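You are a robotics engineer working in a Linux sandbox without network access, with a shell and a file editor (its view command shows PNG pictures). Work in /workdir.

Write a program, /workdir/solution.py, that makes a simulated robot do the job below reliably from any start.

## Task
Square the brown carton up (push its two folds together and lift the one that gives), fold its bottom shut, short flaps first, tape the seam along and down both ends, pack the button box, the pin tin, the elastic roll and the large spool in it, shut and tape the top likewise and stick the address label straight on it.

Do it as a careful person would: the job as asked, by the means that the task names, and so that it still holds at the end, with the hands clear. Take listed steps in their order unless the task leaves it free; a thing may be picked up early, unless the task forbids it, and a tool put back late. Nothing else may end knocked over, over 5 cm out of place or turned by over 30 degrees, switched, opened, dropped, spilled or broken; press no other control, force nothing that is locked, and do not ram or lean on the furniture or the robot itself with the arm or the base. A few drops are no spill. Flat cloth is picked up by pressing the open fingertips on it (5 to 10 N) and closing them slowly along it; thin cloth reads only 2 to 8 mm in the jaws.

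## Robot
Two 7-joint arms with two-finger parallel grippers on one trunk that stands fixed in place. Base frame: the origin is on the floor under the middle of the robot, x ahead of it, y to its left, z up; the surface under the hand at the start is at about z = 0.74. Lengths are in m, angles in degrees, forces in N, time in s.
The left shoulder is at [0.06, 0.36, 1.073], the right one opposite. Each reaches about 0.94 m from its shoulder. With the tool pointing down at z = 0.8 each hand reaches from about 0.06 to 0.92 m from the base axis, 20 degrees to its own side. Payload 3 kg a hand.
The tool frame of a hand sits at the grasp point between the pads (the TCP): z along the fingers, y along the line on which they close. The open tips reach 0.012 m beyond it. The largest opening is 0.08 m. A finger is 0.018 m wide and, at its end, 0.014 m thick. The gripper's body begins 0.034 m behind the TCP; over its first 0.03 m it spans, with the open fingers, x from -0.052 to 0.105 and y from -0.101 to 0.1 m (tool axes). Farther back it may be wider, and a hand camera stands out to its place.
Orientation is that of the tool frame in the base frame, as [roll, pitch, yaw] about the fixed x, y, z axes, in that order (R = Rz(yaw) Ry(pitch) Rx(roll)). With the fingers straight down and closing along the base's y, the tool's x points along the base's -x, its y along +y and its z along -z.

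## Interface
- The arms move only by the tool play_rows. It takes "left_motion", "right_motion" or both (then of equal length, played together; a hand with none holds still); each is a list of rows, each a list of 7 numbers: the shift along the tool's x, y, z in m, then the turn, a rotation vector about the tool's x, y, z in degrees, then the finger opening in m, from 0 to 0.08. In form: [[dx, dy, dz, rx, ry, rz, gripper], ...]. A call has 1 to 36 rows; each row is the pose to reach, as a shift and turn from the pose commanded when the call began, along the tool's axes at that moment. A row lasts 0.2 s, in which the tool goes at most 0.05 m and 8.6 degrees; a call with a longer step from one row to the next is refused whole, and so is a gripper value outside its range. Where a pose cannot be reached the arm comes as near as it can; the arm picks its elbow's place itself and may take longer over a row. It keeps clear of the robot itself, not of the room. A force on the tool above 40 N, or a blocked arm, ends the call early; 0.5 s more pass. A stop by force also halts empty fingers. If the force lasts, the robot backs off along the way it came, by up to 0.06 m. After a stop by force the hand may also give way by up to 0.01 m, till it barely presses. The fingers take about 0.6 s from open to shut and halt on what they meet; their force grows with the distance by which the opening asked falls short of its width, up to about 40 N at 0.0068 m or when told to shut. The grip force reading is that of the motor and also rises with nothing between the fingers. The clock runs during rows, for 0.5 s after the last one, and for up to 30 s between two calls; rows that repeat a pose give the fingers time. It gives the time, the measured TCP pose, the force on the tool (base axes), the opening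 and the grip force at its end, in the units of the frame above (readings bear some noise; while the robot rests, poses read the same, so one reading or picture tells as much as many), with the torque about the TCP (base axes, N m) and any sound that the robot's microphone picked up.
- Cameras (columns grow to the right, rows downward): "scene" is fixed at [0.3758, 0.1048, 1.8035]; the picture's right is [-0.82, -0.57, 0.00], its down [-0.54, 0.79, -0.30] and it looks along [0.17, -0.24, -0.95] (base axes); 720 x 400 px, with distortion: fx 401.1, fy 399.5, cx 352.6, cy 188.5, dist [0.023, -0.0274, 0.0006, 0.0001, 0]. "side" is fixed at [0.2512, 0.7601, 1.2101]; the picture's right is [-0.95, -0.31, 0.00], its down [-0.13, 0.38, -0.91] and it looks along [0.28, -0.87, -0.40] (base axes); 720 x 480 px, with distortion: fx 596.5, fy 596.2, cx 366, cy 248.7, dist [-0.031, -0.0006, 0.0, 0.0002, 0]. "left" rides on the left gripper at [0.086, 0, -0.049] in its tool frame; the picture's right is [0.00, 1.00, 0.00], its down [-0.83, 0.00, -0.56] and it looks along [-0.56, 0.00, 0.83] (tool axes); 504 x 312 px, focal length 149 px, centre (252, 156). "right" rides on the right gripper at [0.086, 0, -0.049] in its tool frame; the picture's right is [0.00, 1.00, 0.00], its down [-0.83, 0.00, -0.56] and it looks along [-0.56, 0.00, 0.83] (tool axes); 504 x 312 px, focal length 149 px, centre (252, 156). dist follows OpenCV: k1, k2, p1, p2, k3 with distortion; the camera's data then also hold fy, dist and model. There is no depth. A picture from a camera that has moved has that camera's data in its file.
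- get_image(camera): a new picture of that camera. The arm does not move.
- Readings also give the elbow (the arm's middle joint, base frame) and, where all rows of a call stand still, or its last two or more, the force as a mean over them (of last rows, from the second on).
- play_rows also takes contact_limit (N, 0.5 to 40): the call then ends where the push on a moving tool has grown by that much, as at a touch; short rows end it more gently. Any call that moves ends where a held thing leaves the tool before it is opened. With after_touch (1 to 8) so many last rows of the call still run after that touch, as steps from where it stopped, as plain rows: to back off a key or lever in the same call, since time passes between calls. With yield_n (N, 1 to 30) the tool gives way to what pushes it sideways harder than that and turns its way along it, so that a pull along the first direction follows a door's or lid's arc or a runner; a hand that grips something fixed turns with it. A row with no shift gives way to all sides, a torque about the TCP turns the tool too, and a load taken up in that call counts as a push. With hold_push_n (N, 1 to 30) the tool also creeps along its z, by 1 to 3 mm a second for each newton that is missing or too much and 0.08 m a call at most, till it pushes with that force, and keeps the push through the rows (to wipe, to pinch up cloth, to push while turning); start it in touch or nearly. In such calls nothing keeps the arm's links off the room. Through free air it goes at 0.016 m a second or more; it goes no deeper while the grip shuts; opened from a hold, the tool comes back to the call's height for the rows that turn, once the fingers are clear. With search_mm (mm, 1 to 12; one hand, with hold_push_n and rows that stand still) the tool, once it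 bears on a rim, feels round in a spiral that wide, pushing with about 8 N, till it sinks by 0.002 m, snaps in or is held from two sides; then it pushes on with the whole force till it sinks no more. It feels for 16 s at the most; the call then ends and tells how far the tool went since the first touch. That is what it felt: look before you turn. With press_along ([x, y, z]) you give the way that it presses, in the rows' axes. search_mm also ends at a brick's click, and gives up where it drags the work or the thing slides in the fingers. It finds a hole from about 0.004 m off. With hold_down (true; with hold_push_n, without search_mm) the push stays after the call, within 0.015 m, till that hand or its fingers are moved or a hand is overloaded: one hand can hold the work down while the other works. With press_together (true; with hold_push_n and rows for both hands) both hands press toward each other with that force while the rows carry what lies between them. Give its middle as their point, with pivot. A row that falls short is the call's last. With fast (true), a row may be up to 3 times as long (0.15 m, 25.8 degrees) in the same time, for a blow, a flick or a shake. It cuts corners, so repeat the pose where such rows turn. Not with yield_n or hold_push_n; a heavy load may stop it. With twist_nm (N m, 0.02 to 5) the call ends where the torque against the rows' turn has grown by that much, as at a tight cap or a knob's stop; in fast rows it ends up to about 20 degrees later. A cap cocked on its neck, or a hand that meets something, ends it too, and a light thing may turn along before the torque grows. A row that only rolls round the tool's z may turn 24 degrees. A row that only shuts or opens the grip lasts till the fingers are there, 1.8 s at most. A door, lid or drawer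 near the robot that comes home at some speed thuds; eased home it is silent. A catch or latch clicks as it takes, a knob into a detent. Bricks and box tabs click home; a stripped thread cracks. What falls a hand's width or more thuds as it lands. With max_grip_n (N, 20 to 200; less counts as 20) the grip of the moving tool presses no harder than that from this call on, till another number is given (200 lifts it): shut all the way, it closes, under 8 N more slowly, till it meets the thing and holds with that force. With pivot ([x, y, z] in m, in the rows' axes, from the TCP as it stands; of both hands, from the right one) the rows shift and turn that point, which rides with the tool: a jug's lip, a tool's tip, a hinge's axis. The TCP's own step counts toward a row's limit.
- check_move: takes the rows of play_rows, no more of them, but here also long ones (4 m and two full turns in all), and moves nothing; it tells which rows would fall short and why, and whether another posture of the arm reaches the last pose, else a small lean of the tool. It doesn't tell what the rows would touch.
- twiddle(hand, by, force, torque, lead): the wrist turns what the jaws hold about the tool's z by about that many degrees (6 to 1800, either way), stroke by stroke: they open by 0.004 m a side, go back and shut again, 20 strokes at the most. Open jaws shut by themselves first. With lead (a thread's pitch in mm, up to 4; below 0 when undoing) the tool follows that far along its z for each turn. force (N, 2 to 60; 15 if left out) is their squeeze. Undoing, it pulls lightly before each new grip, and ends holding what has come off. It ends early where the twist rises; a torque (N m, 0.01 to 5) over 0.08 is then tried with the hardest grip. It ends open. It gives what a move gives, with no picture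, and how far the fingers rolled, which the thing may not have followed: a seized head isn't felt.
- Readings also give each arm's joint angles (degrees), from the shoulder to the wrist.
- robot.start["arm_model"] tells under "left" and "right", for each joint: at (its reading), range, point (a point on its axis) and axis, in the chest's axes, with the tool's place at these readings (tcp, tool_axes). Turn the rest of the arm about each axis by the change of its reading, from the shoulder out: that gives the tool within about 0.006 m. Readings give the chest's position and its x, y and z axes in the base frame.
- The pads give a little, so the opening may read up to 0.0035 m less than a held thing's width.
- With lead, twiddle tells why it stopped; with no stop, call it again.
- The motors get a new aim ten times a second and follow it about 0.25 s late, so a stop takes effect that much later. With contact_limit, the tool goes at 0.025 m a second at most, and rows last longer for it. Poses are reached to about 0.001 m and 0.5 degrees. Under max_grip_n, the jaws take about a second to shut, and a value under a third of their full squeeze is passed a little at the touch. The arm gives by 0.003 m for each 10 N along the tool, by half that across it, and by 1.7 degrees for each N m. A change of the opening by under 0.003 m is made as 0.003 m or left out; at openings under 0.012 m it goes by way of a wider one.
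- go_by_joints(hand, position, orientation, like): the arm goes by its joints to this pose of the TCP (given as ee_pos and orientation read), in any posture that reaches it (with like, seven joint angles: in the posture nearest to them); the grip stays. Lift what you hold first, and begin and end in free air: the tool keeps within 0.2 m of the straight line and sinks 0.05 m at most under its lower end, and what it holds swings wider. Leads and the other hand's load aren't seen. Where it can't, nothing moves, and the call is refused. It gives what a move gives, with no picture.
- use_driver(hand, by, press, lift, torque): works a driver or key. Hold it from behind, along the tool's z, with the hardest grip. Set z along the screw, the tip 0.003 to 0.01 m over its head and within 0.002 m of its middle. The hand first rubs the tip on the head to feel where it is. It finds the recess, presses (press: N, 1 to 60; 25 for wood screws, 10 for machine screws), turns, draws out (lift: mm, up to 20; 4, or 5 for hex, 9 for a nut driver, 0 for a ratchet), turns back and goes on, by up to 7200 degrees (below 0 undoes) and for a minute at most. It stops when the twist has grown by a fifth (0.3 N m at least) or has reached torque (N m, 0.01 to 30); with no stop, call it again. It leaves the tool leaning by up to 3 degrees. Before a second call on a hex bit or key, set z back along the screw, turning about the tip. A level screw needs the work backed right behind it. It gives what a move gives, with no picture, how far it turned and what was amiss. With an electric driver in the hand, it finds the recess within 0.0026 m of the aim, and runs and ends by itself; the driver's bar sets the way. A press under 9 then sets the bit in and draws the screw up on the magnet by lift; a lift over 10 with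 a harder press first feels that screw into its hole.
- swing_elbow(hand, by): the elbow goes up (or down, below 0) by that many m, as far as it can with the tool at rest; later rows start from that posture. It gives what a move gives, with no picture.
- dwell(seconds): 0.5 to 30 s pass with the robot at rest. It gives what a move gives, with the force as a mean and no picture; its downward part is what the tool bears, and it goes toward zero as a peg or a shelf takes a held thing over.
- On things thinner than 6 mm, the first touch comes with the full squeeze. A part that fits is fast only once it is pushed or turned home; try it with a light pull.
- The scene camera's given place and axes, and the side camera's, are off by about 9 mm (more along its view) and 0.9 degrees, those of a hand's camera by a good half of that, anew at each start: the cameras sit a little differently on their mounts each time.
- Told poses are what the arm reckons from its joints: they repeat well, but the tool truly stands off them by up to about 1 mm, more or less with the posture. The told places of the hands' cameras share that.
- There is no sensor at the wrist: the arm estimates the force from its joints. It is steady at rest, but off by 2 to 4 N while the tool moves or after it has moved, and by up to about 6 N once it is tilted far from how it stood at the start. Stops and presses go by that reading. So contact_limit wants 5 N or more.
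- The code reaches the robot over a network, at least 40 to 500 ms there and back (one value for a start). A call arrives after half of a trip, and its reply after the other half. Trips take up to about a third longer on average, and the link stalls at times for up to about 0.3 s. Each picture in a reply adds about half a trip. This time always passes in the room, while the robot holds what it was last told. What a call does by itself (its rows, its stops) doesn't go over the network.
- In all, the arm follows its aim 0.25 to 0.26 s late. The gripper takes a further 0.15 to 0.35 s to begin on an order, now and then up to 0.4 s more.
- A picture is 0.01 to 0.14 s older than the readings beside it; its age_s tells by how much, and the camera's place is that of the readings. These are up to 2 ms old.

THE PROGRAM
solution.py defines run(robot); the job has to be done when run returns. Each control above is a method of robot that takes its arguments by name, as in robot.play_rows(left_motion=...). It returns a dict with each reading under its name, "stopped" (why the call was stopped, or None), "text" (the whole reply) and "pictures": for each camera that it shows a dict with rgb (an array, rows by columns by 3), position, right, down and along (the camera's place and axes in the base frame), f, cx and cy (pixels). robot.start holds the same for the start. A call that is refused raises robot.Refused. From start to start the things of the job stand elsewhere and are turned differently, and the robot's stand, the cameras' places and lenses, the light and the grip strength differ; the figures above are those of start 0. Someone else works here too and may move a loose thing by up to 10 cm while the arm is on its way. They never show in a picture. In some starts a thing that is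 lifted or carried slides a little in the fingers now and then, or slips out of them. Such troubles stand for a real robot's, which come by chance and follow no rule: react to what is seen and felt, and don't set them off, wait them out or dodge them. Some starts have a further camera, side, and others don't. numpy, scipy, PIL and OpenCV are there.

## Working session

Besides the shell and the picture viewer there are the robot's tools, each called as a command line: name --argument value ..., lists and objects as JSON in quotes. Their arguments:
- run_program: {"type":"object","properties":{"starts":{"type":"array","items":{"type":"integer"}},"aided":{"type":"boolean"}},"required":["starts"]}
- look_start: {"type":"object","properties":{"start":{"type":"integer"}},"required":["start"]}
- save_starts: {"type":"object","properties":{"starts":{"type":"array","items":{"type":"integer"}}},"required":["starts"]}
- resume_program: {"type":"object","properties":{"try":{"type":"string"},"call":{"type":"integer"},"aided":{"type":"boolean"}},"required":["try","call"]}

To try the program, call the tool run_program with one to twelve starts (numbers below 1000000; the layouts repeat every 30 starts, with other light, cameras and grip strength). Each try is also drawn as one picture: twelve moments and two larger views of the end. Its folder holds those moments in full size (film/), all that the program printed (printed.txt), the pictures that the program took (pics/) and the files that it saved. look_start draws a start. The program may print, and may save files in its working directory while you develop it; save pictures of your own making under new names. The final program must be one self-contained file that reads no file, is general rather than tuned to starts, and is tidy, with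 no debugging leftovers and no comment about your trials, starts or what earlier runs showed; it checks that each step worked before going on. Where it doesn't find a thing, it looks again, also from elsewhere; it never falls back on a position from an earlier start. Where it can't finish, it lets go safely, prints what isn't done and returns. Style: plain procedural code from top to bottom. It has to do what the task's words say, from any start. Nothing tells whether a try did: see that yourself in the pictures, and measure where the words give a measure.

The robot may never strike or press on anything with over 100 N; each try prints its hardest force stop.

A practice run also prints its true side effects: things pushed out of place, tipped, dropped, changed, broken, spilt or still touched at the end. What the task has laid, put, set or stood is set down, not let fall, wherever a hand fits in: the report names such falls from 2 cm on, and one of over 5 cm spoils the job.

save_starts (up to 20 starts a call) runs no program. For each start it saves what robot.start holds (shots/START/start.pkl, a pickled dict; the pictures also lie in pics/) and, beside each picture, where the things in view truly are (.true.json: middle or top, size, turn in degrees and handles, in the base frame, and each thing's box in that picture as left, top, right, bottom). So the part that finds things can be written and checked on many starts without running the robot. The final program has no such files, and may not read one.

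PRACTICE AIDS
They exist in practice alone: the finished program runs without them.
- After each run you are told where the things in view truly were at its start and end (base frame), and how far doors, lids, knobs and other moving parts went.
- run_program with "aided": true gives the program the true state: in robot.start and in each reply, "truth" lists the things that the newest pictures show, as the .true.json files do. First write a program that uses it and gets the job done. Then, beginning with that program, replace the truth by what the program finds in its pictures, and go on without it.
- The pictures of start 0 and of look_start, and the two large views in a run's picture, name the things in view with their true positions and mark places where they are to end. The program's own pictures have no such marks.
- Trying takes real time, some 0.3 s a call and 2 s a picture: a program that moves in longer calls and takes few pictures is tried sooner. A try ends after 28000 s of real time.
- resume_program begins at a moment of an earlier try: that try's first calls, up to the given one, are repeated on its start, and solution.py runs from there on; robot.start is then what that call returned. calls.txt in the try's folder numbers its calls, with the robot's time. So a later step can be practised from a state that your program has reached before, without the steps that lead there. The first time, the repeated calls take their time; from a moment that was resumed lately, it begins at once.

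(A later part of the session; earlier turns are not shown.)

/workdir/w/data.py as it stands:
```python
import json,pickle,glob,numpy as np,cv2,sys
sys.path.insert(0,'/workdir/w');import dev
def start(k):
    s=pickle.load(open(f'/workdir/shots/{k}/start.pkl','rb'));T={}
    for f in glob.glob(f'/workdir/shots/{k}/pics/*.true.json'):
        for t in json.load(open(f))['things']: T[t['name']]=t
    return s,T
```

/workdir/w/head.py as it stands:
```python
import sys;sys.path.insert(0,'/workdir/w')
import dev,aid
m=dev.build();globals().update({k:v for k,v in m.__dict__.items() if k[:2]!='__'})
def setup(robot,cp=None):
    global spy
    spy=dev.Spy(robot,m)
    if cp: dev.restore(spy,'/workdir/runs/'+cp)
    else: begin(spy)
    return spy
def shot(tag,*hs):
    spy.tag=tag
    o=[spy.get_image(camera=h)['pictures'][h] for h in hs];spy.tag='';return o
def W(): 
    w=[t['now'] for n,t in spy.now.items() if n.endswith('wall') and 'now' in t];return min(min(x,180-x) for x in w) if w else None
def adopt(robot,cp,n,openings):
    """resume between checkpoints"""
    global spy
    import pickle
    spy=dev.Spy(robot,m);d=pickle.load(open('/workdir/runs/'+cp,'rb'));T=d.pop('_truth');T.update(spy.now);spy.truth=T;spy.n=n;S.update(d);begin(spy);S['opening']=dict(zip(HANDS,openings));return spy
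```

```bash
cd /workdir; cat src/50_carton.py src/60_tape.py
```

```text
# ---------------------------------------------------------------- the carton's shape

def drag_flat():
    """Slides the flat carton to its place, square to the robot, under the open right fingertips."""
    def grip_yaw():
        yaw = np.clip(0, -40 - min(turn(), 0), 120 - max(turn(), 0))
        return yaw + wrap(S["flat carton"][2] - yaw, 90)

    def turn():
        """The hand turns a little further than the carton, which lags behind."""
        wanted = -wrap(S["flat carton"][2] - 20, 180) - 20
        return wanted + np.clip(0.2 * wanted, -3.5, 3.5)

    S["flat carton"] = S["carton"]
    close_in("right", "flat carton", lambda rise: (at(S["flat carton"], TABLE + rise), down(grip_yaw())),
             (0.16, 0.035), "left")
    middle, goal, start_yaw = S["flat carton"], S["flat spot"], grip_yaw()
    go("right", at(middle, TABLE + 0.035), down(start_yaw), step=0.02)
    touch("right", -0.022 * Z)
    low = place_of("right")[2] - 0.004
    go("right", at(middle, low), step=0.002, hold=1)
    move(right=[(at(middle + (goal - middle) * min(1, 1.4 * s) + 0.022 * np.sin(np.pi * s) * X, low),
                 down(start_yaw + turn() * s)) for s in np.linspace(0, 1, 11)[1:]], step=0.015, turn=4, hold=1)
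    shift("right", 0.03 * Z, step=0.01)
    S["carton"] = goal


def square_up(opened):
    """Pushes the two folds together, lifts the right one and bends the tube over so that it stays square."""
    x, fold = S["carton"][0], S["carton"][1] + 0.102 + 0.069 * np.cos(np.radians(opened))
    room = float(np.clip(fold - (S["left limit"] - 0.155), 0, 0.12))

    def stop(y, lean, z):
        R = rot(X, -lean) @ down(-90)
        tip = vec(x, y, TABLE + z + 0.0012 + 0.018 * np.sin(np.radians(lean)))
        return tip - R @ vec(-0.009, 0, TIP), R, 0.0

    def lifter(y, a, more=0.0, press=1.0):
        wall = rot(X, -a) @ -Y
        corner = vec(x, y - 0.202, TABLE + CARD) + 0.14 * wall
        squeeze = np.interp(a, (0, 5, 10, 17, 30, 45, 78, 100),
                            (0.012, 0.025 + more, 0.026 + more, 0.0205, 0.006, 0.003, 0.002, 0))
        load = np.interp(a, (55, 75, 105, 130), (0, 0.0045, 0.005, 0.002))
        R = rot(X, -np.interp(a, (32, 72), (8, 45))) @ down(90)
        contact = vec(-0.009, 0, TIP - np.interp(a, (0, 10, 45), (0.002, 0.0055, 0.012)))
        return corner + press * (squeeze * Y - load * wall) - R @ contact, R, 0.0

    def both_at(a, more=0.0, gap=0.0):
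        y = fold - room * np.interp(a, (max(opened, 36), max(opened, 36) + 16), (0, 1))
        lean, z = np.interp(a, (50, 64, 78), (0, 27, 29)), np.interp(a, (24, 34, 64, 78), (0, 0.003, 0.003, 0.007))
        return {"left": stop(y + 0.45 * gap, lean, z), "right": lifter(y - gap, a, more)}

    clear = both_at(opened, gap=0.026)
    both([{hand: (p + rise * Z, R, 0.0) for hand, (p, R, _) in clear.items()} for rise in (0.2, 0.03)])
    for more in (0.0, 0.003, 0.005, None):
        both([clear], step=0.008)
        if more is None:
            raise Trouble("the carton's folds do not give")
        both([both_at(opened)], step=0.004, hold=1)
        if opened:
            break
        if not both([both_at(a, more) for a in np.arange(1, 31, 1.5)], hold=2, may_stop=True):
            if force("left")[1] - force("right")[1] < 32:
                break
            both([both_at(a) for a in (25, 20, 15, 10, 5, 0)])
    both([both_at(a) for a in np.arange(opened or 32, 85, 2)], step=0.009, turn=4, hold=1)
    fold -= room
    press = np.interp(force("right")[2], (19, 35), (1, 0.4))
    move(right=lifter(fold, 84, press=press))
    move(left=[stop(fold + 0.02, 29, 0.02), stop(fold + 0.05, 27, 0.12), stop(fold + 0.16, 0, 0.3)], step=0.03)
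    move(right=[lifter(fold, a, press=press) for a in range(86, 135, 3)], hold=12, may_stop=True)
    move(right=[lifter(fold, a, press=-0.5) for a in range(126, 81, -4)]
         + [(lifter(fold, 82)[0] + vec(0, -0.02, 0.05), None)])
    S["carton"] = vec(x, fold - 0.11, 0)


def wall_hold(middle, yaw, reach, roll, offset):
    """Both hands' fingertips on two opposite walls, which face left and right of the heading yaw."""
    across = heading(yaw + 90)
    up = rot(across, roll) @ Z
    poses = {}
    for hand in HANDS:
        outward = SIDE[hand] * across
        R = frame(-outward * np.cos(np.radians(14)) - up * np.sin(np.radians(14)), up)
        poses[hand] = (middle + offset + outward * reach - R @ vec(0.009, 0, TIP), R, 0.03)
    return poses


def tip_over(half_width, grip, roll, heights):
    """Lifts the carton between both hands and turns it a quarter forwards.

    grip is where the fingertips lie, ahead of and above the walls' middle; heights are those of
    that middle over the table before, during and after the turn.
    """
    def pose(p, height, heading_now, angle, gap):
        offset = rot(Z, heading_now) @ rot(Y, angle) @ vec(grip[0], 0, grip[1])
        return wall_hold(at(p, TABLE + height), heading_now, half_width + gap, roll + angle, offset)

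    middle, yaw, goal, goal_yaw = S["carton"], S["carton"][2], S["spot"], 0
    before, during, after = heights
    squeeze = -0.005
    above = pose(middle, before + 0.17, yaw, 0, 0.05)
    both([{hand: (above[hand][0], rot(X, -SIDE[hand] * 50) @ down(0), 0.03) for hand in HANDS}]
         * bool(turn_of("left")[2, 2] < -0.8) + [above, pose(middle, before + 0.03, yaw, 0, 0.025)])
    both([pose(middle, before, yaw, 0, 0.012)], step=0.02)
    both([pose(middle, before, yaw, 0, squeeze)], step=0.004, hold=1)
    S["lifted"] = True
    both([pose(middle, before + 0.01, yaw, 0, squeeze)], step=0.005)
    both([pose(middle, during, yaw, 0, squeeze)]
         + [pose(middle + (goal - middle) * s, during, yaw + (goal_yaw - yaw) * s, 90 * s, squeeze)
            for s in np.linspace(0, 1, 16)[1:]]
         + [pose(goal, after + 0.008, goal_yaw, 90, squeeze)], step=0.02)
    both([pose(goal, after - 0.001, goal_yaw, 90, squeeze)], step=0.003, hold=1)
    S["lifted"] = False
    both([pose(goal, after - 0.001, goal_yaw, 90, 0.012)], step=0.004)
    both([pose(goal, after + 0.02, goal_yaw, 90, 0.025), pose(goal, after + 0.14, goal_yaw, 90, 0.05)], may_stop=True)
    S["carton"] = goal


def on_flap(hinge, outward, angle, radius, R, gap=0.0, opening=0.0):
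    """The leading fingertip on the outer face of a flap that is turned in by angle, radius from its hinge."""
    s, c = np.sin(np.radians(angle)), np.cos(np.radians(angle))
    along, normal = Z * c - outward * s, outward * c + Z * s
    corners = fingertips(R, opening)
    leading = corners.mean(0) - np.sign(R[:, 1] @ outward) * opening / 2 * R[:, 1]
    return (hinge + along * (radius - leading @ along)
            + normal * (CARD / 2 + gap - (corners @ normal).min()), R, opening)


def fold_short_flaps(height):
    """Folds in the two short flaps, on the left and the right, together, so that the carton stays put."""
    middle, yaw, hinge_height = S["carton"], S["carton"][2] - 90, TABLE + height - 0.004

    def pose(angle, gap=0.0, rise=0.0):
        poses = {}
        for hand in HANDS:
            outward = SIDE[hand] * heading(yaw + 90)
            R = rot(heading(yaw), -SIDE[hand] * 48) @ down(yaw)
            poses[hand] = on_flap(at(middle, hinge_height + rise) + outward * HALF_LONG, outward, angle, 0.045, R, gap)
        return poses

    both([pose(0, 0.04, 0.09), pose(0, 0.02)])
    both([pose(a) for a in np.linspace(0, 105, 16)], step=0.007, hold=5)
    both([pose(a) for a in np.linspace(105, 40, 7)] + [pose(30, 0.02, 0.03), pose(0, 0.04, 0.09)], step=0.02)


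def holding_pose(height, along, across, direction, slope, rise):
    """The left fingertips, spread, on the carton's top; direction and slope tell how the hand points."""
    R = aim(S["carton"][2] + direction, slope)
    p = placed(vec(along, across, height + CARD / 2 + rise), S["carton"])
    return p - lowest_point(R, 0.06), R, 0.06


def shut_long_flaps(height):
    """Folds in both long flaps and leaves the left hand astride the seam, holding them down."""
    middle, yaw, hinge_height = S["carton"], S["carton"][2], TABLE + height

    def pose(hand, angle, gap=0.0, rise=0.0):
        outward = SIDE[hand] * heading(yaw + 90)
        R = rot(heading(yaw), -SIDE[hand] * 55) @ down(yaw - SIDE[hand] * 90)
        hinge = at(middle, hinge_height + rise) + outward * HALF_SHORT + 0.025 * heading(yaw)
        return on_flap(hinge, outward, angle, 0.055, R, gap)

    def poses(*values):
        return {hand: pose(hand, *values) for hand in HANDS}

    def sweep(angle, gap=0.0, rise=0.0):
        hinge = at(middle, hinge_height + rise) + HALF_SHORT * heading(yaw + 90) - 0.066 * heading(yaw)
        return on_flap(hinge, heading(yaw + 90), angle, 0.05, aim(yaw - 47, 40), gap, 0.06)

    both([poses(0, 0.05, 0.09), poses(0, 0.03)])
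    both([poses(a) for a in np.linspace(0, 96, 16)], step=0.007, hold=10)
    move(left=[pose("left", a) for a in (80, 60, 40, 20)] + [pose("left", 0, 0.05, 0.1)], step=0.02)
    reach("left", *sweep(0, 0.04, 0.1)[:2], (41, 34, -2, 111, 126, 19, -2))
    move(left=[sweep(10, 0.02, 0.02), sweep(20, 0.005)])
    move(left=[sweep(a) for a in range(25, 90, 8)]
         + [holding_pose(height, -0.062, v, -47, 40, h) for v, h in ((0.03, 0.002), (0, 0.002), (0, -0.01))],
         step=0.007, hold=1)
    move(right=[pose("right", 90, 0.02), pose("right", 0, 0.05, 0.1)], step=0.02)


def crease_short_flaps(height):
    """Bends each short flap far in, between the right fingers astride its wall, so that it stays down."""
    middle, yaw, hinge_height = S["carton"], S["carton"][2] - 90, TABLE + height - 0.004
    across, R = heading(yaw + 90), down(yaw)
    for side in (1, -1):
        wall = middle + side * HALF_LONG * across - 0.036 * heading(yaw)
        astride, low = wall - side * 0.011 * across, hinge_height - 0.014
        go("right", at(astride, hinge_height + 0.065), R, 0.042)
        go("right", at(astride, low + 0.016), step=0.012)
        go("right", at(astride, low), step=0.005, hold=1)
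        for inward, opening in ((0.013, 0.03), (0.007, 0.018)):
            go("right", at(wall - side * inward * across, low), opening=opening, hold=3, may_stop=True)
        wait(1.5)
        go("right", at(astride, low), opening=0.042, hold=3)
        go("right", at(astride, hinge_height + 0.065), step=0.02)


def swing_round(height, goal):
    """Turns and slides the standing carton by a long flap."""
    def pose(share, rise):
        now = S["carton"] + (goal - S["carton"]) * share
        return placed(vec(0, HALF_SHORT, height + FLAP - 0.014 + rise), now), down(now[2])

    go("right", *pose(0, 0.06), 0.05)
    go("right", *pose(0, 0), step=0.02)
    go("right", opening=0.0, hold=4)
    if not 0.001 < width("right") < 0.008:
        raise Trouble("the long flap is not between the fingers")
    move(right=[pose(s, 0.001) for s in np.linspace(0, 1, 16)] + [pose(1, 0)], step=0.012, hold=2)
    go("right", opening=0.04, hold=3)
    go("right", *pose(1, 0.06))
    S["carton"] = goal
# ---------------------------------------------------------------- taping

GUN_GRIP = vec(-0.041, -0.0172, 0.029)    # on its handle, from its middle, the roller lying ahead
ROLLER = vec(-0.181, -0.034, 0)           # in the tool's axes


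def gun_rest_pose(rise, place=None):
    place = S["tape gun"] if place is None else place
    return placed(GUN_GRIP + rise * Z, place), down(place[2])


def gun_carry_pose():
    return at(S["tape spot"] + vec(-0.08, -0.2, 0), 1.08), rot(X, 90) @ down(0)


def take_gun():
    for _ in range(3):
        close_in("right", "tape gun", gun_rest_pose, (0.16, 0.07))
        go("right", *gun_rest_pose(0.045), 0.05, step=0.02)
        if not go("right", *gun_rest_pose(0), step=0.015, hold=1, may_stop=True):
            go("right", opening=0.0, hold=5)
            if 0.018 < width("right") < 0.026:
                S["tape gun"] = S.setdefault("gun's place", S["tape gun"])
                S["picked"]["right"] = gun_rest_pose(0)
                shift("right", 0.02 * Z, step=0.005)
                shift("right", 0.08 * Z, step=0.02)
                return
            go("right", opening=0.05, hold=4)
        shift("right", 0.1 * Z)
    raise Trouble("the tape gun's handle does not come between the fingers")


def seam_is_taped(views, height):
    pieces = [grid(0.012, 0.008, height + CARD / 2) + s * X for s in np.linspace(-0.08, 0.08, 5)]
    return all(scores(views, (patch(piece, "orange"), []), S["carton"])[0] > 0.1 for piece in pieces)


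def tape_seam(height):
    """Lays one strip up the far wall, along the seam and down the near wall, while the left hand holds."""
    middle, yaw, top = S["carton"], S["carton"][2], TABLE + height + CARD / 2
    along, across = heading(yaw), heading(yaw + 90)
    end = HALF_LONG + CARD / 2

    def gun(s, rise, swing):
        """The roller s beyond the carton's middle and rise over its top, the gun swung away by swing."""
        R = rot(across, -swing) @ frame(across, Z)
        return at(middle, top + rise) + s * along - R @ ROLLER, R

    def corner(side, angle, swing, radius):
        s, c = np.sin(np.radians(angle)), np.cos(np.radians(angle))
        return gun(side * (end - 0.003 + (radius + 0.003) * s), -0.003 + (radius + 0.003) * c, swing)

    def holder(*values):
        return holding_pose(height, *values)

    def roll(poses, normal, gap, last_gap, step):
        """Rolls through poses, functions of the roller's gap, closing in wherever its push is too light."""
        free = force("right") @ normal
        for pose in poses:
            go("right", *pose(gap), step=0.004, hold=1)
            while force("right") @ normal - free < 4.5 and gap > last_gap:
                gap -= step
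                go("right", *pose(gap), hold=1)
        return gap

    def roll_on_wall(side, rises, swing, gap):
        poses = [lambda gap, rise=rise: gun(side * (end + gap), rise, swing) for rise in rises]
        return roll(poses, side * along, gap, -0.008, 0.0015)

    on_seam, beside_seam = (-0.062, 0, -47, 40), (0.0, 0.055, -90, 35)
    go("right", *gun_carry_pose(), step=0.02)
    move(right=[gun(0.1, 0.13, 30), gun(end + 0.04, 0.06, -12), gun(end + 0.025, -0.048, -22)], step=0.03)
    gap = roll_on_wall(1, (-0.048, -0.03, -0.008), -30, 0.004)
    move(right=[corner(1, a, -a / 3, np.interp(a, (0, 90), (0.012, gap + 0.003))) for a in (72, 54, 36, 18, 0)],
         step=0.004, turn=4, hold=1)
    low = roll([lambda gap: gun(end - 0.011, gap, 0)], Z, 0.011, 0.001, 0.001)
    go("right", *gun(0.015, low - 0.0005, 12), step=0.008, hold=1)

    move(left=[holder(*on_seam, 0.03), holder(-0.062, 0.1, -60, 40, 0.05), holder(0, 0.1, -90, 35, 0.04),
               holder(*beside_seam, 0.01)], step=0.02)
    go("left", *holder(*beside_seam, -0.013), step=0.005, hold=1)

    go("right", *gun(0.003 - end, low - 0.003, 55), step=0.008, hold=1)
    move(right=[corner(-1, a, 55 + a / 3, 0.014) for a in (30, 60, 90)] + [gun(-end - 0.014, -0.011, 85)],
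         step=0.005, turn=4, hold=1)
    gap = roll_on_wall(-1, (-0.011, -0.024, -0.037, -0.049), 82, 0.007)
    S["heard"] = ""
    for swing in (42, 37, 32, 27, 22, 17):
        go("right", *gun(-end - gap - 0.002, -0.049, swing), step=0.012, turn=4, hold=1)
        if "snap" in S["heard"]:
            break
    else:
        raise Trouble("the tape does not cut")
    move(right=[gun(-end - 0.04, -0.049, swing), gun(-end - 0.05, 0.08, swing)], step=0.015)
    move(left=[holder(*beside_seam, 0.03), holder(0, 0.15, -90, 45, 0.15)], step=0.02)
    go("right", *gun_carry_pose(), step=0.02)
```

```bash
cd /workdir; cat src/70_pack.py src/80_label.py src/90_run.py
```

```text
# ---------------------------------------------------------------- packing

RIM = TABLE + UPRIGHT

# Each item's width in the jaws, its height, how far off its middle it is gripped, and the grip's pose in the carton.
PACKING = {"button box": (0.048, 0.024, 0.021, vec(0.04, 0.012, 0)),
           "pin tin": (0.044, 0.02, 0.018, vec(-0.044, 0.014, -180)),
           "elastic roll": (0.054, 0.024, 0, vec(-0.001, -0.021, -45)),
           "large spool": (0.04, 0.056, 0, vec(-0.001, 0.029, -45))}


def spread_long_flaps():
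    """Bends both long flaps far out and down, so that they stay level and a hand can come down to the rim."""
    middle, yaw = S["carton"], S["carton"][2]

    def pose(angle, gap=0.0, rise=0.0):
        poses = {}
        for hand in HANDS:
            outward = SIDE[hand] * heading(yaw + 90)
            R = rot(heading(yaw), -SIDE[hand] * 15) @ down(yaw - SIDE[hand] * 90)
            poses[hand] = on_flap(at(middle, RIM + rise) + outward * HALF_SHORT, -outward, angle, 0.052, R, gap)
        return poses

    both([pose(0, -0.05, 0.12), pose(0, 0.012, 0.04)])
    both([pose(0, 0.012)], step=0.015)
    both([pose(a) for a in np.linspace(0, 156, 24)], step=0.008, hold=15)
    both([pose(a) for a in np.linspace(156, 80, 10)] + [pose(80, 0.02, 0.1)], step=0.02)


def raise_long_flap(side):
    """Stands a level long flap up again, turning it about its hinge between the right fingers."""
    hinge, yaw = placed(vec(0.03, side * HALF_SHORT, UPRIGHT), S["carton"]), S["carton"][2]

    def way(angle):
        return rot(heading(yaw), side * angle) @ Z

    def pose(angle, lean, depth):
        """The flap's edge on the outer finger, depth from its tip; angle and lean count inwards from the upright."""
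        gap = 0.025 * np.tan(np.radians(lean - angle))
        p = hinge + FLAP * way(angle) + (TIP - depth) * way(lean) + gap / 2 * way(lean + 90)
        return p, rot(heading(yaw), side * lean) @ down(yaw)

    move(right=[(at(pose(-87, -32, -0.1)[0], 1.0), None, 0.066), pose(-87, -32, -0.1), pose(-87, -32, -0.015)])
    go("right", *pose(-87, -32, 0.026), step=0.012)
    go("right", opening=0.039, hold=2)
    move(right=[pose(-32 - np.degrees(np.arctan((g - CARD) / 0.025)), -32, 0.023) + (g,)
                for g in np.linspace(0.033, 0.013, 6)], step=0.003)
    go("right", *pose(-32, -32, 0.021), 0.0, step=0.004, hold=3)
    if not 0.001 < width("right") < 0.008:
        raise Trouble("the long flap is not between the fingers")
    move(right=[pose(a, a, 0.021) for a in range(-22, 29, 10)], turn=5, hold=20)
    move(right=[pose(a, a, 0.021) for a in (15, 0, -12)])
    go("right", opening=0.04, hold=2)
    go("right", *pose(-12, -12, -0.08))


def clearance(p, R, opening, points):
    """How far the fingers, the body and the camera of a hand stay from these points."""
    q = (points - p) @ R
    q[:, 1] = abs(q[:, 1])
    parts = (((0, opening / 2 + 0.01, -0.012), (0.01, 0.01, 0.024)), ((-0.012, 0, -0.066), (0.04, 0.1, 0.03)),
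             ((0.07, 0, -0.066), (0.04, 0.022, 0.03)))
    return min((abs(q - middle) - half).max(1).min() for middle, half in parts)


def item_grip(hand, name, rise):
    """The hand rise over its grip on an item, turned and leant so that it clears everything around."""
    size, height, offset, _ = PACKING[name]
    around = [placed(grid(0.07, 0.06, LABEL_HEIGHT, 15) + 0.014 * X, S["label"]),
              placed(grid(HALF_LONG, HALF_SHORT + FLAP, UPRIGHT, 21), S["carton"])]
    for other in ITEMS[ITEMS.index(name) + 1:]:
        model = THINGS[other][0]
        around.append(placed(model[model[:, 7] > 0, :3], S[other]))
    first = wrap(SIDE[hand] * S[name][2] + 45, 180) - 45
    yaws = [yaw for yaw in (first, first - 180) if yaw < 80] if offset else (-45, -90, 0, -135, 45)
    grips = [(at(S[name] - offset * heading(yaw), TABLE + BOARD - sunk(name) + height + 0.002),
              rot(heading(yaw), lean) @ down(yaw)) for lean in (0, 8, -8) for yaw in SIDE[hand] * np.array(yaws)]
    p, R = max(grips, key=lambda grip: min(0.001, clearance(*grip, size + 0.02, np.vstack(around))))
    return p + rise * Z, R


def take_item(hand, name):
    size = PACKING[name][0]
    for _ in range(3):
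        close_in(hand, name, lambda rise: item_grip(hand, name, rise), (0.135, 0.045))
        go(hand, *item_grip(hand, name, 0.03), size + 0.02, step=0.012)
        if not go(hand, *item_grip(hand, name, 0), step=0.006, hold=1, contact_limit=8, may_stop=True):
            go(hand, opening=0.0, hold=6, max_grip_n=20)
            if abs(width(hand) - size) < 0.007:
                S["picked"][hand] = S["pose"][hand]
                shift(hand, 0.02 * Z, step=0.006)
                return
            go(hand, opening=size + 0.02, hold=4)
        shift(hand, 0.1 * Z)
    raise Trouble(f"the {name} does not come between the fingers")


def let_into_carton(hand, name):
    """Carries the held item over the carton and lets it in, as low as the hand can go."""
    size, height, _, goal = PACKING[name]
    goal, carry = goal * (1, SIDE[hand], SIDE[hand]), RIM + 0.04 + height

    def over_carton(share, z, aside=0.0):
        return at(placed(at(goal * share, 0), S["carton"]) + aside * Y, z), down(S["carton"][2] + goal[2])

    move(**{hand: [(at(place_of(hand), carry), None), over_carton(0.7, carry, 0.2), over_carton(0.7, carry)]},
         step=0.025)
    move(**{hand: [over_carton(0.7, RIM + 0.015), over_carton(1, RIM - 0.01)]}, step=0.012)
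    shift(hand, -0.03 * Z, step=0.003, contact_limit=7, may_stop=True)
    if place_of(hand)[2] - height > TABLE + 0.056:
        raise Trouble(f"the {name} does not go low enough into the carton")
    del S["picked"][hand]
    go(hand, opening=size + 0.006, hold=4, max_grip_n=200)
    move(**{hand: [over_carton(0.7, RIM + 0.015), over_carton(0.7, RIM + 0.055), over_carton(0.7, RIM + 0.11, 0.2)]},
         step=0.025)


def pack(hand, name):
    for _ in range(3):
        try:
            take_item(hand, name)
            let_into_carton(hand, name)
            return
        except Lost:
            S["picked"].pop(hand, None)
            S[name] = at(place_of(hand), S[name][2])
            look_around(hand, name)
            if (abs(relative(at(S[name], 0), S["carton"])[:2]) < (HALF_LONG, HALF_SHORT)).all():
                return
    raise Trouble(f"the {name} keeps slipping")
# ---------------------------------------------------------------- labelling

LABEL_END = 0.038                # the part of the label that is turned up in the grip
TAKING_POSTURE, LAYING_POSTURE = (20, 30, 10, 120, -115, 36, 45), (56, 38, 0, 98, -80, 40, 32)


def label_hold(bend, yaw):
    """The left fingers over and under the label's end, which is turned up at the point bend."""
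    R = aim(yaw, 38) @ rot(Z, -90)
    return bend - (TIP + 0.021) * R[:, 2], R


def take_label():
    """Pinches the end that stands over the feeder's edge and peels the label off."""
    def viewpoint(rise):
        return placed(vec(-0.06, 0, rise), S["label"]), aim(S["label"][2], 72)

    close_in("left", "label", viewpoint, (0.21, 0.15))
    shift("left", 0.05 * Z)
    yaw, along = S["label"][2], heading(S["label"][2])
    bend = placed(vec(LABEL_END - LABEL_LONG / 2, 0, LABEL_HEIGHT), S["label"])
    reach("left", *label_hold(bend - 0.08 * along + 0.1 * Z, yaw), TAKING_POSTURE)
    go("left", *label_hold(bend - 0.04 * along, yaw), 0.058)
    go("left", *label_hold(bend, yaw), step=0.008, hold=1)
    go("left", opening=0.0, hold=5)
    far = bend + (LABEL_LONG - LABEL_END) * along
    move(left=[label_hold(far - rot(heading(yaw + 90), a) @ (far - bend), yaw) for a in (10, 20, 30, 40)]
         + [label_hold(bend + 0.025 * along + 0.08 * Z, yaw)], step=0.007)
    shift("left", 0.08 * Z, step=0.02)


def lay_label():
    """Lays the label on lengthwise, far end first, holds that end down, lets go and presses it on all over."""
    middle, yaw, top = S["carton"], S["carton"][2], RIM + 0.0005
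    along, across = heading(yaw), heading(yaw + 90)
    far = at(middle, top) + LABEL_LONG / 2 * along

    def hold(angle, rise=0.0):
        return label_hold(far + rise * Z - rot(across, angle) @ along * (LABEL_LONG - LABEL_END - 0.001), yaw)

    def presser(s, height, opening=0.0, lean=0):
        R = rot(across, lean) @ down(yaw + 180)
        return at(middle, top + height) + s * along - lowest_point(R, opening), R, opening

    reach("left", *hold(52, 0.07), LAYING_POSTURE)
    go("left", *hold(52, 0.01), step=0.025)
    move(left=[hold(a) for a in (52, 42, 32, 22, 12, 4)], step=0.006, hold=1)
    reach("right", *presser(0.07, 0.1, 0.0, 15)[:2])
    go("right", *presser(0.04, 0.012, 0.02, 15), step=0.025)
    go("right", *presser(0.04, -0.003, 0.02, 15), step=0.004, hold=1)
    go("left", opening=0.012, hold=4)
    shift("left", -0.025 * along, step=0.004)
    shift("left", -0.02 * along + 0.025 * Z, step=0.02, may_stop=True)
    shift("left", 0.16 * across + 0.05 * Z, may_stop=True)
    rest("left")
    go("right", *presser(0.04, 0.015, 0.02, 15), step=0.01)
    for opening in (0.0, 0.042):
        move(right=[presser(s, height, opening) for s in np.linspace(0.046, -0.046, 5)
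                    for height in (0.018, 0.004, -0.003, -0.003, -0.003, 0.018)], step=0.025)
    go("right", *presser(0, 0.12, 0.042))


def label_is_straight(views):
    label = slab(LABEL_LONG / 2, LABEL_SHORT / 2, UPRIGHT + CARD / 2, "white", 0.005), []
    pose, score = fit(views, label, S["carton"], 0.03, 15)
    return score > GOOD and abs(pose[2] - S["carton"][2]) < 6
# ---------------------------------------------------------------- the job

def find_things():
    survey()
    plan_places()


def open_carton():
    rest("left")
    for _ in range(5):
        drag_flat()
        see_carton(THINGS["flat carton"])
        off = S["carton"] - S["flat spot"]
        if np.hypot(*off[:2]) < 0.02 and abs(off[2]) < 3.5:
            break
    else:
        raise Trouble("the flat carton does not slide to its place")
    opened = 0
    for _ in range(3):
        square_up(opened)
        opened = see_tube()
        if opened > 70:
            return
    raise Trouble("the carton does not stay square")


def turn_bottom_up():
    tip_over(HALF_LONG + CARD / 2, (-0.02, 0.042), -25, (0.0735, 0.155, 0.1205))
    S["carton"] = at(S["carton"], 90)
    see_carton(carton(BOTTOM_UP, 0, 0))


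def swing_to(height, short, goal):
    for _ in range(3):
        swing_round(height, goal)
        see_carton(carton(height, 0, short))
        off = S["carton"] - goal
        if np.hypot(*off[:2]) < 0.012 and abs(off[2]) < 6:
            return
    raise Trouble("the carton does not slide to its place")


def fold_shut(height, taping_x):
    fold_short_flaps(height)
    see_carton(carton(height, 0, 50))
    for _ in range(3):
        crease_short_flaps(height)
        views = see_carton(carton(height, 0, 85))
        if flap_angles(views, height, 0, 85, X).min() >= 78:
            break
    else:
        raise Trouble("the short flaps do not stay down")
    swing_to(height, 85, at(S["tape spot"], (taping_x - S["tape spot"][0]) / 0.0036 - 1))
    hold_shut(height)


def hold_shut(height):
    shut_long_flaps(height)
    rest("right")
    pose, score = fit([look(hand) for hand in HANDS], carton(height, 90, 90), S["carton"], 0.014, 7)
    if score < GOOD - 0.1:
        raise Trouble("the long flaps are not shut")
    S["carton"] = pose


def tape_shut(height):
    for attempt in range(3):
        if attempt:
            hold_shut(height)
        try:
            take_gun()
            tape_seam(height)
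            put_back("right")
        except Lost:
            S["picked"].pop("right", None)
            look_around("right", "tape gun")
            take_gun()
            put_back("right")
        del S["gun's place"]
        if seam_is_taped(see_carton(carton(height, 90, 90)), height):
            return
    raise Trouble("the tape does not cover the seam")


def turn_upright():
    tip_over(HALF_SHORT + CARD / 2, (-0.02, 0.02), -25, (0.1205, 0.172, 0.104))
    tip_over(HALF_SHORT + CARD / 2, (-0.03, 0.02), -80, (0.104, 0.132, 0.0535))
    see_carton(carton(UPRIGHT, 0, 0))


def pack_all():
    farthest = PACKING["button box"][3]
    if not within_reach("left", S["carton"] + farthest) and within_reach("left", S["pack spot"] + farthest):
        swing_to(UPRIGHT, 0, S["pack spot"])
    spread_long_flaps()
    see_carton(carton(UPRIGHT, -87, 0))
    hand = "left" if within_reach("left", S["carton"] + farthest - 0.005 * X) else "right"
    if hand == "right":
        go("left", ASIDE)
    for name in ITEMS:
        pack(hand, name)
    see_carton(carton(UPRIGHT, -87, 0))


def stand_flaps_up():
    go("left", ASIDE)
    for side in (-1, 1):
        raise_long_flap(side)
    see_carton(carton(UPRIGHT, 0, 0))
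    swing_to(UPRIGHT, 0, at(S["spot"], 90))


def stick_label():
    take_label()
    lay_label()
    if not label_is_straight(see_carton(carton(UPRIGHT, 90, 90))):
        raise Trouble("the label is not to be seen lying straight on the carton")


def let_go():
    """Sets down what the hands hold, opens them and lifts them clear."""
    if S["lifted"]:
        move(**{hand: (place_of(hand) - 0.15 * Z, None) for hand in HANDS}, step=0.004, contact_limit=8, may_stop=True)
        move(**{hand: (place_of(hand) + 0.04 * SIDE[hand] * Y, None) for hand in HANDS}, step=0.005, may_stop=True)
    for hand in HANDS:
        if hand not in S["picked"]:
            go(hand, opening=max(width(hand), 0.03), hold=3, may_stop=True)
        go(hand, at(place_of(hand), max(place_of(hand)[2], 1.03)), step=0.02, may_stop=True)
    for hand in list(S["picked"]):
        go(hand, at(S["picked"][hand][0], 1.0), S["picked"][hand][1], step=0.02)
        put_back(hand)


STEPS = (("finding the things", find_things),
         ("squaring the carton up", open_carton),
         ("turning it bottom up", turn_bottom_up),
         ("folding its bottom shut", lambda: fold_shut(BOTTOM_UP, 0.605)),
         ("taping its bottom", lambda: tape_shut(BOTTOM_UP)),
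         ("turning it upright", turn_upright),
         ("packing", pack_all),
         ("standing its flaps up", stand_flaps_up),
         ("folding its top shut", lambda: fold_shut(UPRIGHT, 0.583)),
         ("taping its top", lambda: tape_shut(UPRIGHT)),
         ("labelling", stick_label))


def run(robot):
    begin(robot)
    for done, (_, step) in enumerate(STEPS):
        try:
            step()
        except (Trouble, robot.Refused) as trouble:
            print(f"Stopped: {trouble}. Not done: {', '.join(name for name, _ in STEPS[done:])}.")
            try:
                let_go()
            except (Trouble, robot.Refused) as trouble:
                print(f"The hands could not be cleared: {trouble}.")
            return
```

```bash
cd /workdir; cat w/full.py w/dev.py w/sub.py w/vis.py; ls w; cat solution.py | head -40
```

```text
"""dev wrapper: runs the steps with logging, checkpoints and vision errors against the truth"""
from head import *
import head,traceback,time,os
TN={'tape gun':'red tape gun','label':'address label','board':'notions board'}
def thing_truth(T,n):
    if n=='flat carton':
        t=T.get('brown carton')
        return t and vec(*(np.array(t['centre'])+0.07*heading(t['yaw']))[:2],t['yaw']+90)
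    t=T.get(TN.get(n,n))
    return t and vec(*t['centre'][:2],t['yaw']+90*(n=='label'))
def carton_truth(T,near):
    t=T.get('brown carton')
    if not t: return None
    c=np.array(t['centre'])
    if c[2]<0.75:
        w=[x['now'] for n,x in T.items() if n.endswith('wall') and 'now' in x];a=min(min(x,180-x) for x in w) if w else 0
        return vec(*(c+0.072*np.cos(np.radians(a))*heading(t['yaw']))[:2],near[2]+wrap(t['yaw']+90-near[2],180))
    d=heading(t['yaw']+90);return vec(*(c+d*0.072*np.sign((at(near,0)-at(c,0))@d))[:2],near[2]+wrap(t['yaw']-near[2],180))
def err(p,t):
    if t is None: return '?'
    d=p-t;return '%.1f,%.1f,%.1f°'%(d[0]*1e3,d[1]*1e3,wrap(d[2],180))
def hook(fix):
    f0=m.fit;a0=m.flap_angles
    def fit(views,thing,pose,span,turn):
        p,s=f0(views,thing,pose,span,turn);n=[k for k,v in m.THINGS.items() if v[0].shape==thing[0].shape and np.allclose(v[0][:,:2],thing[0][:,:2])]
        caller=sys._getframe(1).f_code.co_name
        T=head.spy.truth;t=thing_truth(T,n[0]) if n else carton_truth(T,p)
        dev.log(f'   FIT {n[0] if n else "carton"} {caller} {np.round(p,3)} s={s:.2f} err={err(p,t)}',dev.tline(head.spy))
        if fix and t is not None and not n and caller!='find':
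            d=p-t;d[2]=wrap(d[2],180)
            if s<m.GOOD-0.1 or np.hypot(*d[:2])>0.009 or abs(d[2])>5: print('FIXED',head.spy.n,round(s,2),err(p,t));return p-d,1
        return p,s
    def flap_angles(*a):
        r=a0(*a);dev.log('   FLAPS',r);return r
    m.fit=fit;m.flap_angles=flap_angles
def go_on(robot,cp=None,first=0,last=99,fix=True):
    spy=setup(robot,cp);hook(fix)
    for i,(name,step) in enumerate(m.STEPS):
        if not first<=i<=last: continue
        try: step()
        except (m.Trouble,robot.Refused) as e:
            print('TROUBLE in',name,'call',spy.n,':',str(e)[:200],[f'{f.name}:{f.lineno}' for f in traceback.extract_tb(e.__traceback__)][1:4]);shot('trouble',*HANDS);break
        if i==0: dev.log('   SURVEY edge %.3f '%S['edge'],' | '.join(n+' '+err(S[n],thing_truth(spy.truth,n)) for n in m.THINGS),{k:S[k] for k in('flat spot','spot','tape spot')})
        pickle_cp(spy,i+1)
    print('cps',cps,'t=%.0f'%S['reply']['time'])
cps={}
def pickle_cp(spy,i):
    import pickle
    pickle.dump({k:v for k,v in S.items() if k!='robot'}|{'_truth':spy.truth,'_n':spy.n},open(f'cp_{i}.pkl','wb'));cps[i]=spy.n;dev.log('=== checkpoint',i,spy.n)
"""dev harness: builds the program from src/, logs, saves pictures and state"""
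import glob,os,pickle,sys,types,time,numpy as np,cv2
np.set_printoptions(precision=4,suppress=True,linewidth=220)
def source(): return '\n\n'.join(open(f).read().rstrip('\n')+'\n' for f in sorted(glob.glob('/workdir/src/*.py')))
def build(src=None):
    m=types.ModuleType('m');exec(compile(src or source(),'main','exec'),m.__dict__);return m
def log(*a):
    with open('log.txt','a') as f: print(*a,file=f)
class Spy:
    def __init__(s,robot,m,verbose=True):
        s.last={};s.r=robot;s.m=m;s.start=robot.start;s.Refused=robot.Refused;s.n=0;s.truth={};s.tag='';s.verbose=verbose;s.k=0;s.note(robot.start)
    def note(s,r):
        s.now={t['name']:t for t in r.get('truth',[])};s.truth.update(s.now)
    def __getattr__(s,name):
        f=getattr(s.r,name)
        def g(**kw):
            r=f(**kw);s.n+=1;s.note(r)
            fr=sys._getframe(1);names=[]
            while fr and len(names)<6:
                if fr.f_code.co_filename in('main',) or fr.f_code.co_filename.endswith('solution.py'): names.append((fr.f_code.co_name,fr.f_lineno))
                fr=fr.f_back
            names=[n for n in names if n[0] not in('move','go','shift','both','touch','wait','look','g','<listcomp>')]
            where='%s:%d'%names[0] if names else ''
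            if name=='get_image':
                c=kw['camera'];p=dict(r['pictures'][c]);s.k+=1;fn='p%03d_%s_%s'%(s.n,c[0],s.tag or names[0][0])
                cv2.imwrite(fn+'.png',p.pop('rgb')[:,:,::-1]);pickle.dump(dict(pic=p,truth=dict(s.truth),now=list(s.now),hand=c,fix=s.m.S.get('fix'),opening=s.m.S['opening'].get(c),width=s.m.S['reply'].get(c+'_width'),tool=s.m.measured(c) if c in('left','right') else None,mount=s.m.S.get('mount'),state={k:v for k,v in s.m.S.items() if k not in('robot','reply','pose','opening','heard')},keys=list(r)),open(fn+'.pkl','wb'))
            elif 'time' in r and s.verbose:
                hs=[h for h in('left','right') if h+'_motion' in kw or kw.get('hand')==h]
                o=f"#{s.n} t={r['time']:.0f} {where} "
                for h in hs: o+=f"{h[0].upper()}{np.round(r[h+'_ee_pos'],3)} F{np.round(r[h+'_force']).astype(int)} w{r[h+'_width']*1000:.1f} j{np.round(r[h+'_joint angles']).astype(int)} e{r[h+'_elbow'][2]:.2f} "
                ex=[l for l in r['text'].split('\n') if not l.startswith(('stops so far','time','left_','right_','chest','left joints','right joints'))]
                o=' '.join(o.split())
                log(o,('!! '+' | '.join(ex)[:300]) if ex else '',tline(s))
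            return r
        return g
def show(spy,tag=''): print(tag,tline(spy))
def tline(spy):
    o=[]
    for n,t in spy.now.items():
        if n=='brown carton': o.insert(0,f"C{t['centre']} {t['yaw']:.0f}/{t['tilt']}")
        elif n in('button box','pin tin','elastic roll','large spool','red tape gun','address label'):
            key=(tuple(t['centre']),t['yaw'],t['tilt']);old=spy.last.get(n)
            if old and (np.abs(np.array(old[0])-key[0]).max()>0.0015 or abs(old[2]-key[2])>3): o.append(f"~{n.split()[-1]}{t['centre']}/{t['yaw']:.0f}/{t['tilt']}")
            spy.last[n]=key
        elif 'now' in t and abs(t['now'])>1.5: o.append({'wall':'W','bottom':'B','top':'T'}[n.split()[3]]+n.split()[2][0]+f"={t['now']:.0f}")
    return ' '.join(o[:1]+sorted(o[1:])).replace(', ',',')
def checkpoint(spy,name):
    S=spy.m.S;t=S['reply']['time']
    pickle.dump({k:v for k,v in S.items() if k not in('robot',)}|{'_truth':spy.truth,'_n':spy.n},open(f'cp_{name}.pkl','wb'))
    print(f'=== checkpoint {name} at call {spy.n} t={t:.1f}')
def restore(spy,path):
    d=pickle.load(open(path,'rb'));T=d.pop('_truth');T.update(spy.now);spy.truth=T;spy.n=d.pop('_n');spy.m.S.update(d);spy.m.S['robot']=spy
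    if 'left_ee_pos' in spy.start:
        e=max(np.linalg.norm(np.array(spy.start[h+'_ee_pos'])-d['reply'][h+'_ee_pos']) for h in('left','right'))
        if e>0.003: raise SystemExit(f'checkpoint mismatch {e}')
def loadpic(f):
    f=f[:-4] if f[-4]=='.' else f
    d=pickle.load(open(f+'.pkl','rb'));p=d['pic'];p['rgb']=np.ascontiguousarray(cv2.imread(f+'.png')[:,:,::-1]);return d
def sub(f,pairs):
    s=open('/workdir/src/'+f).read()
    for a,b in pairs:
        if isinstance(a,tuple):
            i=s.index(a[0]);j=s.index(a[1],i) if a[1] else len(s);s=s[:i]+b+s[j:]
        else:
            assert s.count(a)==1,(f,a,s.count(a));s=s.replace(a,b)
    open('/workdir/src/'+f,'w').write(s)
import sys,glob,pickle;sys.path.insert(0,'/workdir/w')
from head import *
import data
S['mount']={h:np.zeros(6) for h in HANDS}
MO=vec(0.086,0,-0.049)
def tool_of(p):
    A=np.array([p[k] for k in('right','down','along')]).T
    c,s=0.8271,0.5620
    M=np.array([[0,1,0],[-c,0,-s],[-s,0,c]]).T
    R=A@M.T;return np.array(p['position'])-R@MO,R
WOOD={};S['wood']={}
def load(f,opening=None):
    f=glob.glob(f)[0] if '*' in f else f
    d=dev.loadpic(f);o=opening if opening is not None else d.get('opening') or 0.08
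    if d.get('mount'): S['mount']=d['mount']
    S.update(d.get('state',{}));run=f.rsplit('/',1)[0]
    if not d.get('state',{}).get('wood',{}).get(d['hand']) is not None:
        if run not in WOOD:
            S['wood']=WOOD[run]={}
            for g in sorted(glob.glob(run+'/p*.pkl'))[:2]: e=dev.loadpic(g);make_view(e['hand'],e['pic'],0.08)
        S['wood']=WOOD[run]
    v=make_view(d['hand'],d['pic'],d.get('width') or o);v['truth']=d['truth'];v['now']=d['now'];v['name']=f;return v
def startview(k,h):
    s,T=data.start(k);v=make_view(h,s['pictures'][h],0.08);v['truth']=T;return v
def ortho(v,o,a,b,na,nb,res,img=None):
    P=o+res*((np.arange(na)-na/2)[:,None,None]*a+(np.arange(nb)-nb/2)[None,:,None]*b)
    return sample(v['rgb'] if img is None else img,project(v,P))
def save(ims,nc=1,f='/workdir/w/a.png'):
    H=max(i.shape[0] for i in ims);W=max(i.shape[1] for i in ims);nr=(len(ims)+nc-1)//nc;M=np.zeros((nr*H,nc*W,3),np.uint8)
    for k,i in enumerate(ims): M[k//nc*H:k//nc*H+i.shape[0],k%nc*W:k%nc*W+i.shape[1]]=np.clip(i,0,255)
    cv2.imwrite(f,M[:,:,::-1])
def classes(v):
    col=np.array([[150,90,40],[220,220,120],[130,40,130],[255,0,0],[255,140,0],[0,80,255],[255,255,0],[255,255,255],[40,40,40]],float)
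    c=v['maps'][EDGE_MAPS:];o=col[c.argmax(0)];o[c.max(0)<0]=(110,130,130);return o*(0.5+0.5*v['free'][...,None])

def draw(v,thing,pose,z=3,crop=True,pad=18,gamma=0.8):
    rows,_=in_sight(v,thing[0],pose,thing[1]);uv=project(v,rows[:,:3]);u0,v0,u1,v1=0,0,504,312
    if crop: u0,v0=np.clip(uv.min(0)-pad,0,(480,290)).astype(int);u1,v1=np.clip(uv.max(0)+pad,20,(504,312)).astype(int)
    im=cv2.resize(v['rgb'][v0:v1,u0:u1],None,fx=z,fy=z,interpolation=cv2.INTER_CUBIC);im=(255*(im.clip(0,255)/255)**gamma).astype(np.uint8).copy()
    for (a,b),r in zip((uv-(u0,v0)+0.5)*z,rows): cv2.circle(im,(int(a),int(b)),1,(0,255,0) if r[6]<0 else (0,255,255) if r[7]>0 else (255,0,255),-1 if z>2 else 0)
    return im
def tp(t): return vec(*t['centre'][:2],t.get('yaw',0))
__pycache__
a.png
aid.py
cut.py
d1.txt
d2.txt
data.py
dev.py
dry.py
e.py
full.py
head.py
ik.py
lay.pkl
lay.py
lay2.pkl
layouts.py
lib.py
mont.py
mounts.pkl
mounts049.pkl
s0.txt
s1.txt
scene0.png
scene1.png
slip.py
states
sub.py
surv.py
t1.py
t2.py
t3.py
vis.py
import sys;sys.path.insert(0,'/workdir/w')
import slip
def run(robot): slip.go_on(robot)
```

```bash
cd /workdir; grep -h "left the tool" runs/08[4-7]*/log.txt | cut -c1-420 | head -8; echo; cat w/slip.py | head -60; cat w/cut.py
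```

```text
#78 t=164 crease_short_flaps:1030 R[ 0.471 -0.288 0.895] F[ 0 -1 1] w29.6 j[ 8 -3 2 153 1 30 10] e1.39 !! stopped in row 4 (right hand): the held thing left the tool; the commanded pose is now the measured one C[0.438,-0.2,0.861] -88/90 Bl=84 Br=134 Wb=93 Wr=87
#79 t=166 crease_short_flaps:1030 R[ 0.47 -0.295 0.895] F[2 0 2] w18.0 j[ 8 -4 1 154 1 29 9] e1.39 !! stopped in row 4 (right hand): the held thing left the tool; the commanded pose is now the measured one C[0.438,-0.2,0.861] -88/90 Bl=84 Br=150 Wb=93 Wr=87
#70 t=151 crease_short_flaps:1030 R[ 0.564 -0.105 0.896] F[0 0 2] w19.5 j[ 1 19 26 124 -13 39 36] e1.35 !! stopped in row 4 (right hand): the held thing left the tool; the commanded pose is now the measured one C[0.53,-0.198,0.861] -89/90 Bf=3 Bl=148 Br=53 Wb=93 Wl=87
#79 t=160 crease_short_flaps:1030 R[ 0.423 -0.322 0.895] F[0 1 2] w18.4 j[ 7 -11 -1 162 0 28 6] e1.40 !! stopped in row 4 (right hand): the held thing left the tool; the commanded pose is now the measured one C[0.392,-0.227,0.861] -87/90 Bl=87 Br=150 Wb=93 Wr=87
#70 t=162 crease_short_flaps:1030 R[ 0.476 -0.227 0.898] F[0 0 4] w29.3 j[-22 -1 40 149 0 32 19] e1.39 !! stopped in row 4 (right hand): the held thing left the tool; the commanded pose is now the measured one C[0.44,-0.315,0.861] -88/90 Bl=132 Br=53 Wb=93 Wl=87
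#71 t=164 crease_short_flaps:1030 R[ 0.475 -0.221 0.897] F[-1 -1 3] w16.7 j[-22 0 40 149 1 32 19] e1.39 !! stopped in row 4 (right hand): the held thing left the tool; the commanded pose is now the measured one C[0.437,-0.314,0.862] -89/90 Bf=3 Bl=152 Br=53 Tf=2 Wb=94 Wl=86
#79 t=179 crease_short_flaps:1030 R[ 0.473 -0.412 0.896] F[-1 0 3] w16.0 j[-28 -4 21 153 2 30 -9] e1.39 !! stopped in row 4 (right hand): the held thing left the tool; the commanded pose is now the measured one C[0.434,-0.316,0.861] -87/90 Bf=3 Bl=88 Br=153 Wb=92 Wr=88
#71 t=164 crease_short_flaps:1030 R[ 0.425 -0.059 0.896] F[-1 0 4] w18.7 j[ 10 5 29 143 -5 33 43] e1.38 !! stopped in row 4 (right hand): the held thing left the tool; the commanded pose is now the measured one C[0.389,-0.152,0.863] -90/90 Bf=2 Bl=150 Br=54 Wb=94 Wl=86

from head import *
import head
def go_on(robot):
    spy=setup(robot);h='left';out=[]
    reach('right',vec(0.4,-0.45,1.1),down(0))
    def T(n): return spy.truth[n]
    def rel(n):
        p,R=measured(h);t=T(n);return np.r_[(np.array(t['centre'])-p)@R*1e3,t['tilt']].round().astype(int)
    def carry(n,depth,force_n,dest=None):
        size,height,_,_=PACKING[n];t=T(n)
        if t['tilt'] not in(0,180) or t['centre'][2]<0.7: return
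        c=np.array(t['centre']);yaw=wrap(t['yaw']+45,180)-45 if n in ITEMS[:2] else -45
        p=at(c,c[2]+height/2-depth);R=down(yaw)
        reach(h,p+0.13*Z,R);go(h,p+0.04*Z,R,size+0.02)
        if go(h,p,R,step=0.01,hold=1,may_stop=True): shift(h,0.1*Z);return
        go(h,opening=0.0,hold=6,max_grip_n=force_n);r0=rel(n);o=f'{n.split()[-1]} d{depth*1e3:.0f} f{force_n}';q=p if dest is None else at(dest,p[2]-0.008)
        for i,(w,st) in enumerate(((p+0.02*Z,0.006),(p+0.135*Z,0.025),(p+vec(-0.08,-0.15,0.135),0.025),(q+0.135*Z,0.025),(q+0.03*Z,0.025))):
            stopped=go(h,w,R,step=st,may_stop=True);r=rel(n)
            if stopped:
                wait(1);o+=f' LOST@{i} {T(n)["tilt"]} z{T(n)["centre"][2]}';S[n]=at(place_of(h),0);go(h,at(place_of(h),1.0),opening=0.08)
                for back,aside in((0.1,0),(0.03,0.14),(0.06,-0.12)):
                    go(h,vec(0.62-back,S[n][1]+aside,1.06),rot(Y,18)@down(0),may_stop=True);shot('fall',h)
                break
            if abs(r-r0).max()>2: o+=f' slid@{i}{(r-r0).tolist()}';r0=r
        else:
            shift(h,-0.032*Z,step=0.003,contact_limit=7,may_stop=True);go(h,opening=size+0.02,hold=4);shift(h,0.12*Z)
        dev.log('RES',o)
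    go(h,vec(0.5,0.2,1.05),down(0));b=np.array(T('notions board')['centre'])
    carry('large spool',0.022,20,vec(b[0]-0.08,b[1]+0.22,0) if b[1]<0.2 else vec(0.47,0.06,0))
    for rep in range(4):
        for n in ITEMS:
            depth={'large spool':0.022,'pin tin':0.006}.get(n,0.01)
            try: carry(n,depth,(20,40)[rep%2])
            except Trouble as e: dev.log('RES trouble',str(e)[:60]);go(h,at(place_of(h),1.0),opening=0.08,may_stop=True)
import re,sys,glob,numpy as np
for f in sys.argv[1:]:
    L=open(f+'/log.txt').read().split('\n');i=0
    while i<len(L):
        m=re.match(r'#\d+ t=\d+ tape_seam:(\d+) R',L[i])
        if m and '~gun' in L[i] and re.search(r' 1\.0[78]\d?\s*\] F',L[i]) and 'take_gun' in L[i-1]:
            j=i+1;o=[]
            while j<len(L) and re.match(r'#\d+ t=\d+ (tape_seam|roll)',L[j]): j+=1
            for l in L[i+1:j]:
                if ' R[' not in l: continue
                w=l.split()[2];F=re.search(r'F\[([^]]*)\]',l).group(1).split();h=re.search(r'heard: ([a-z, ]*)',l)
                o.append(('r' if w[0]=='r' else 'T')+F[0]+'/'+F[2]+(''.join({'rip':'.','snap':'S'}.get(x.strip(),'?') for x in h.group(1).split(',')) if h else ''))
            print(f[-2:],' '.join(o[:-2]));i=j
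        i+=1
```

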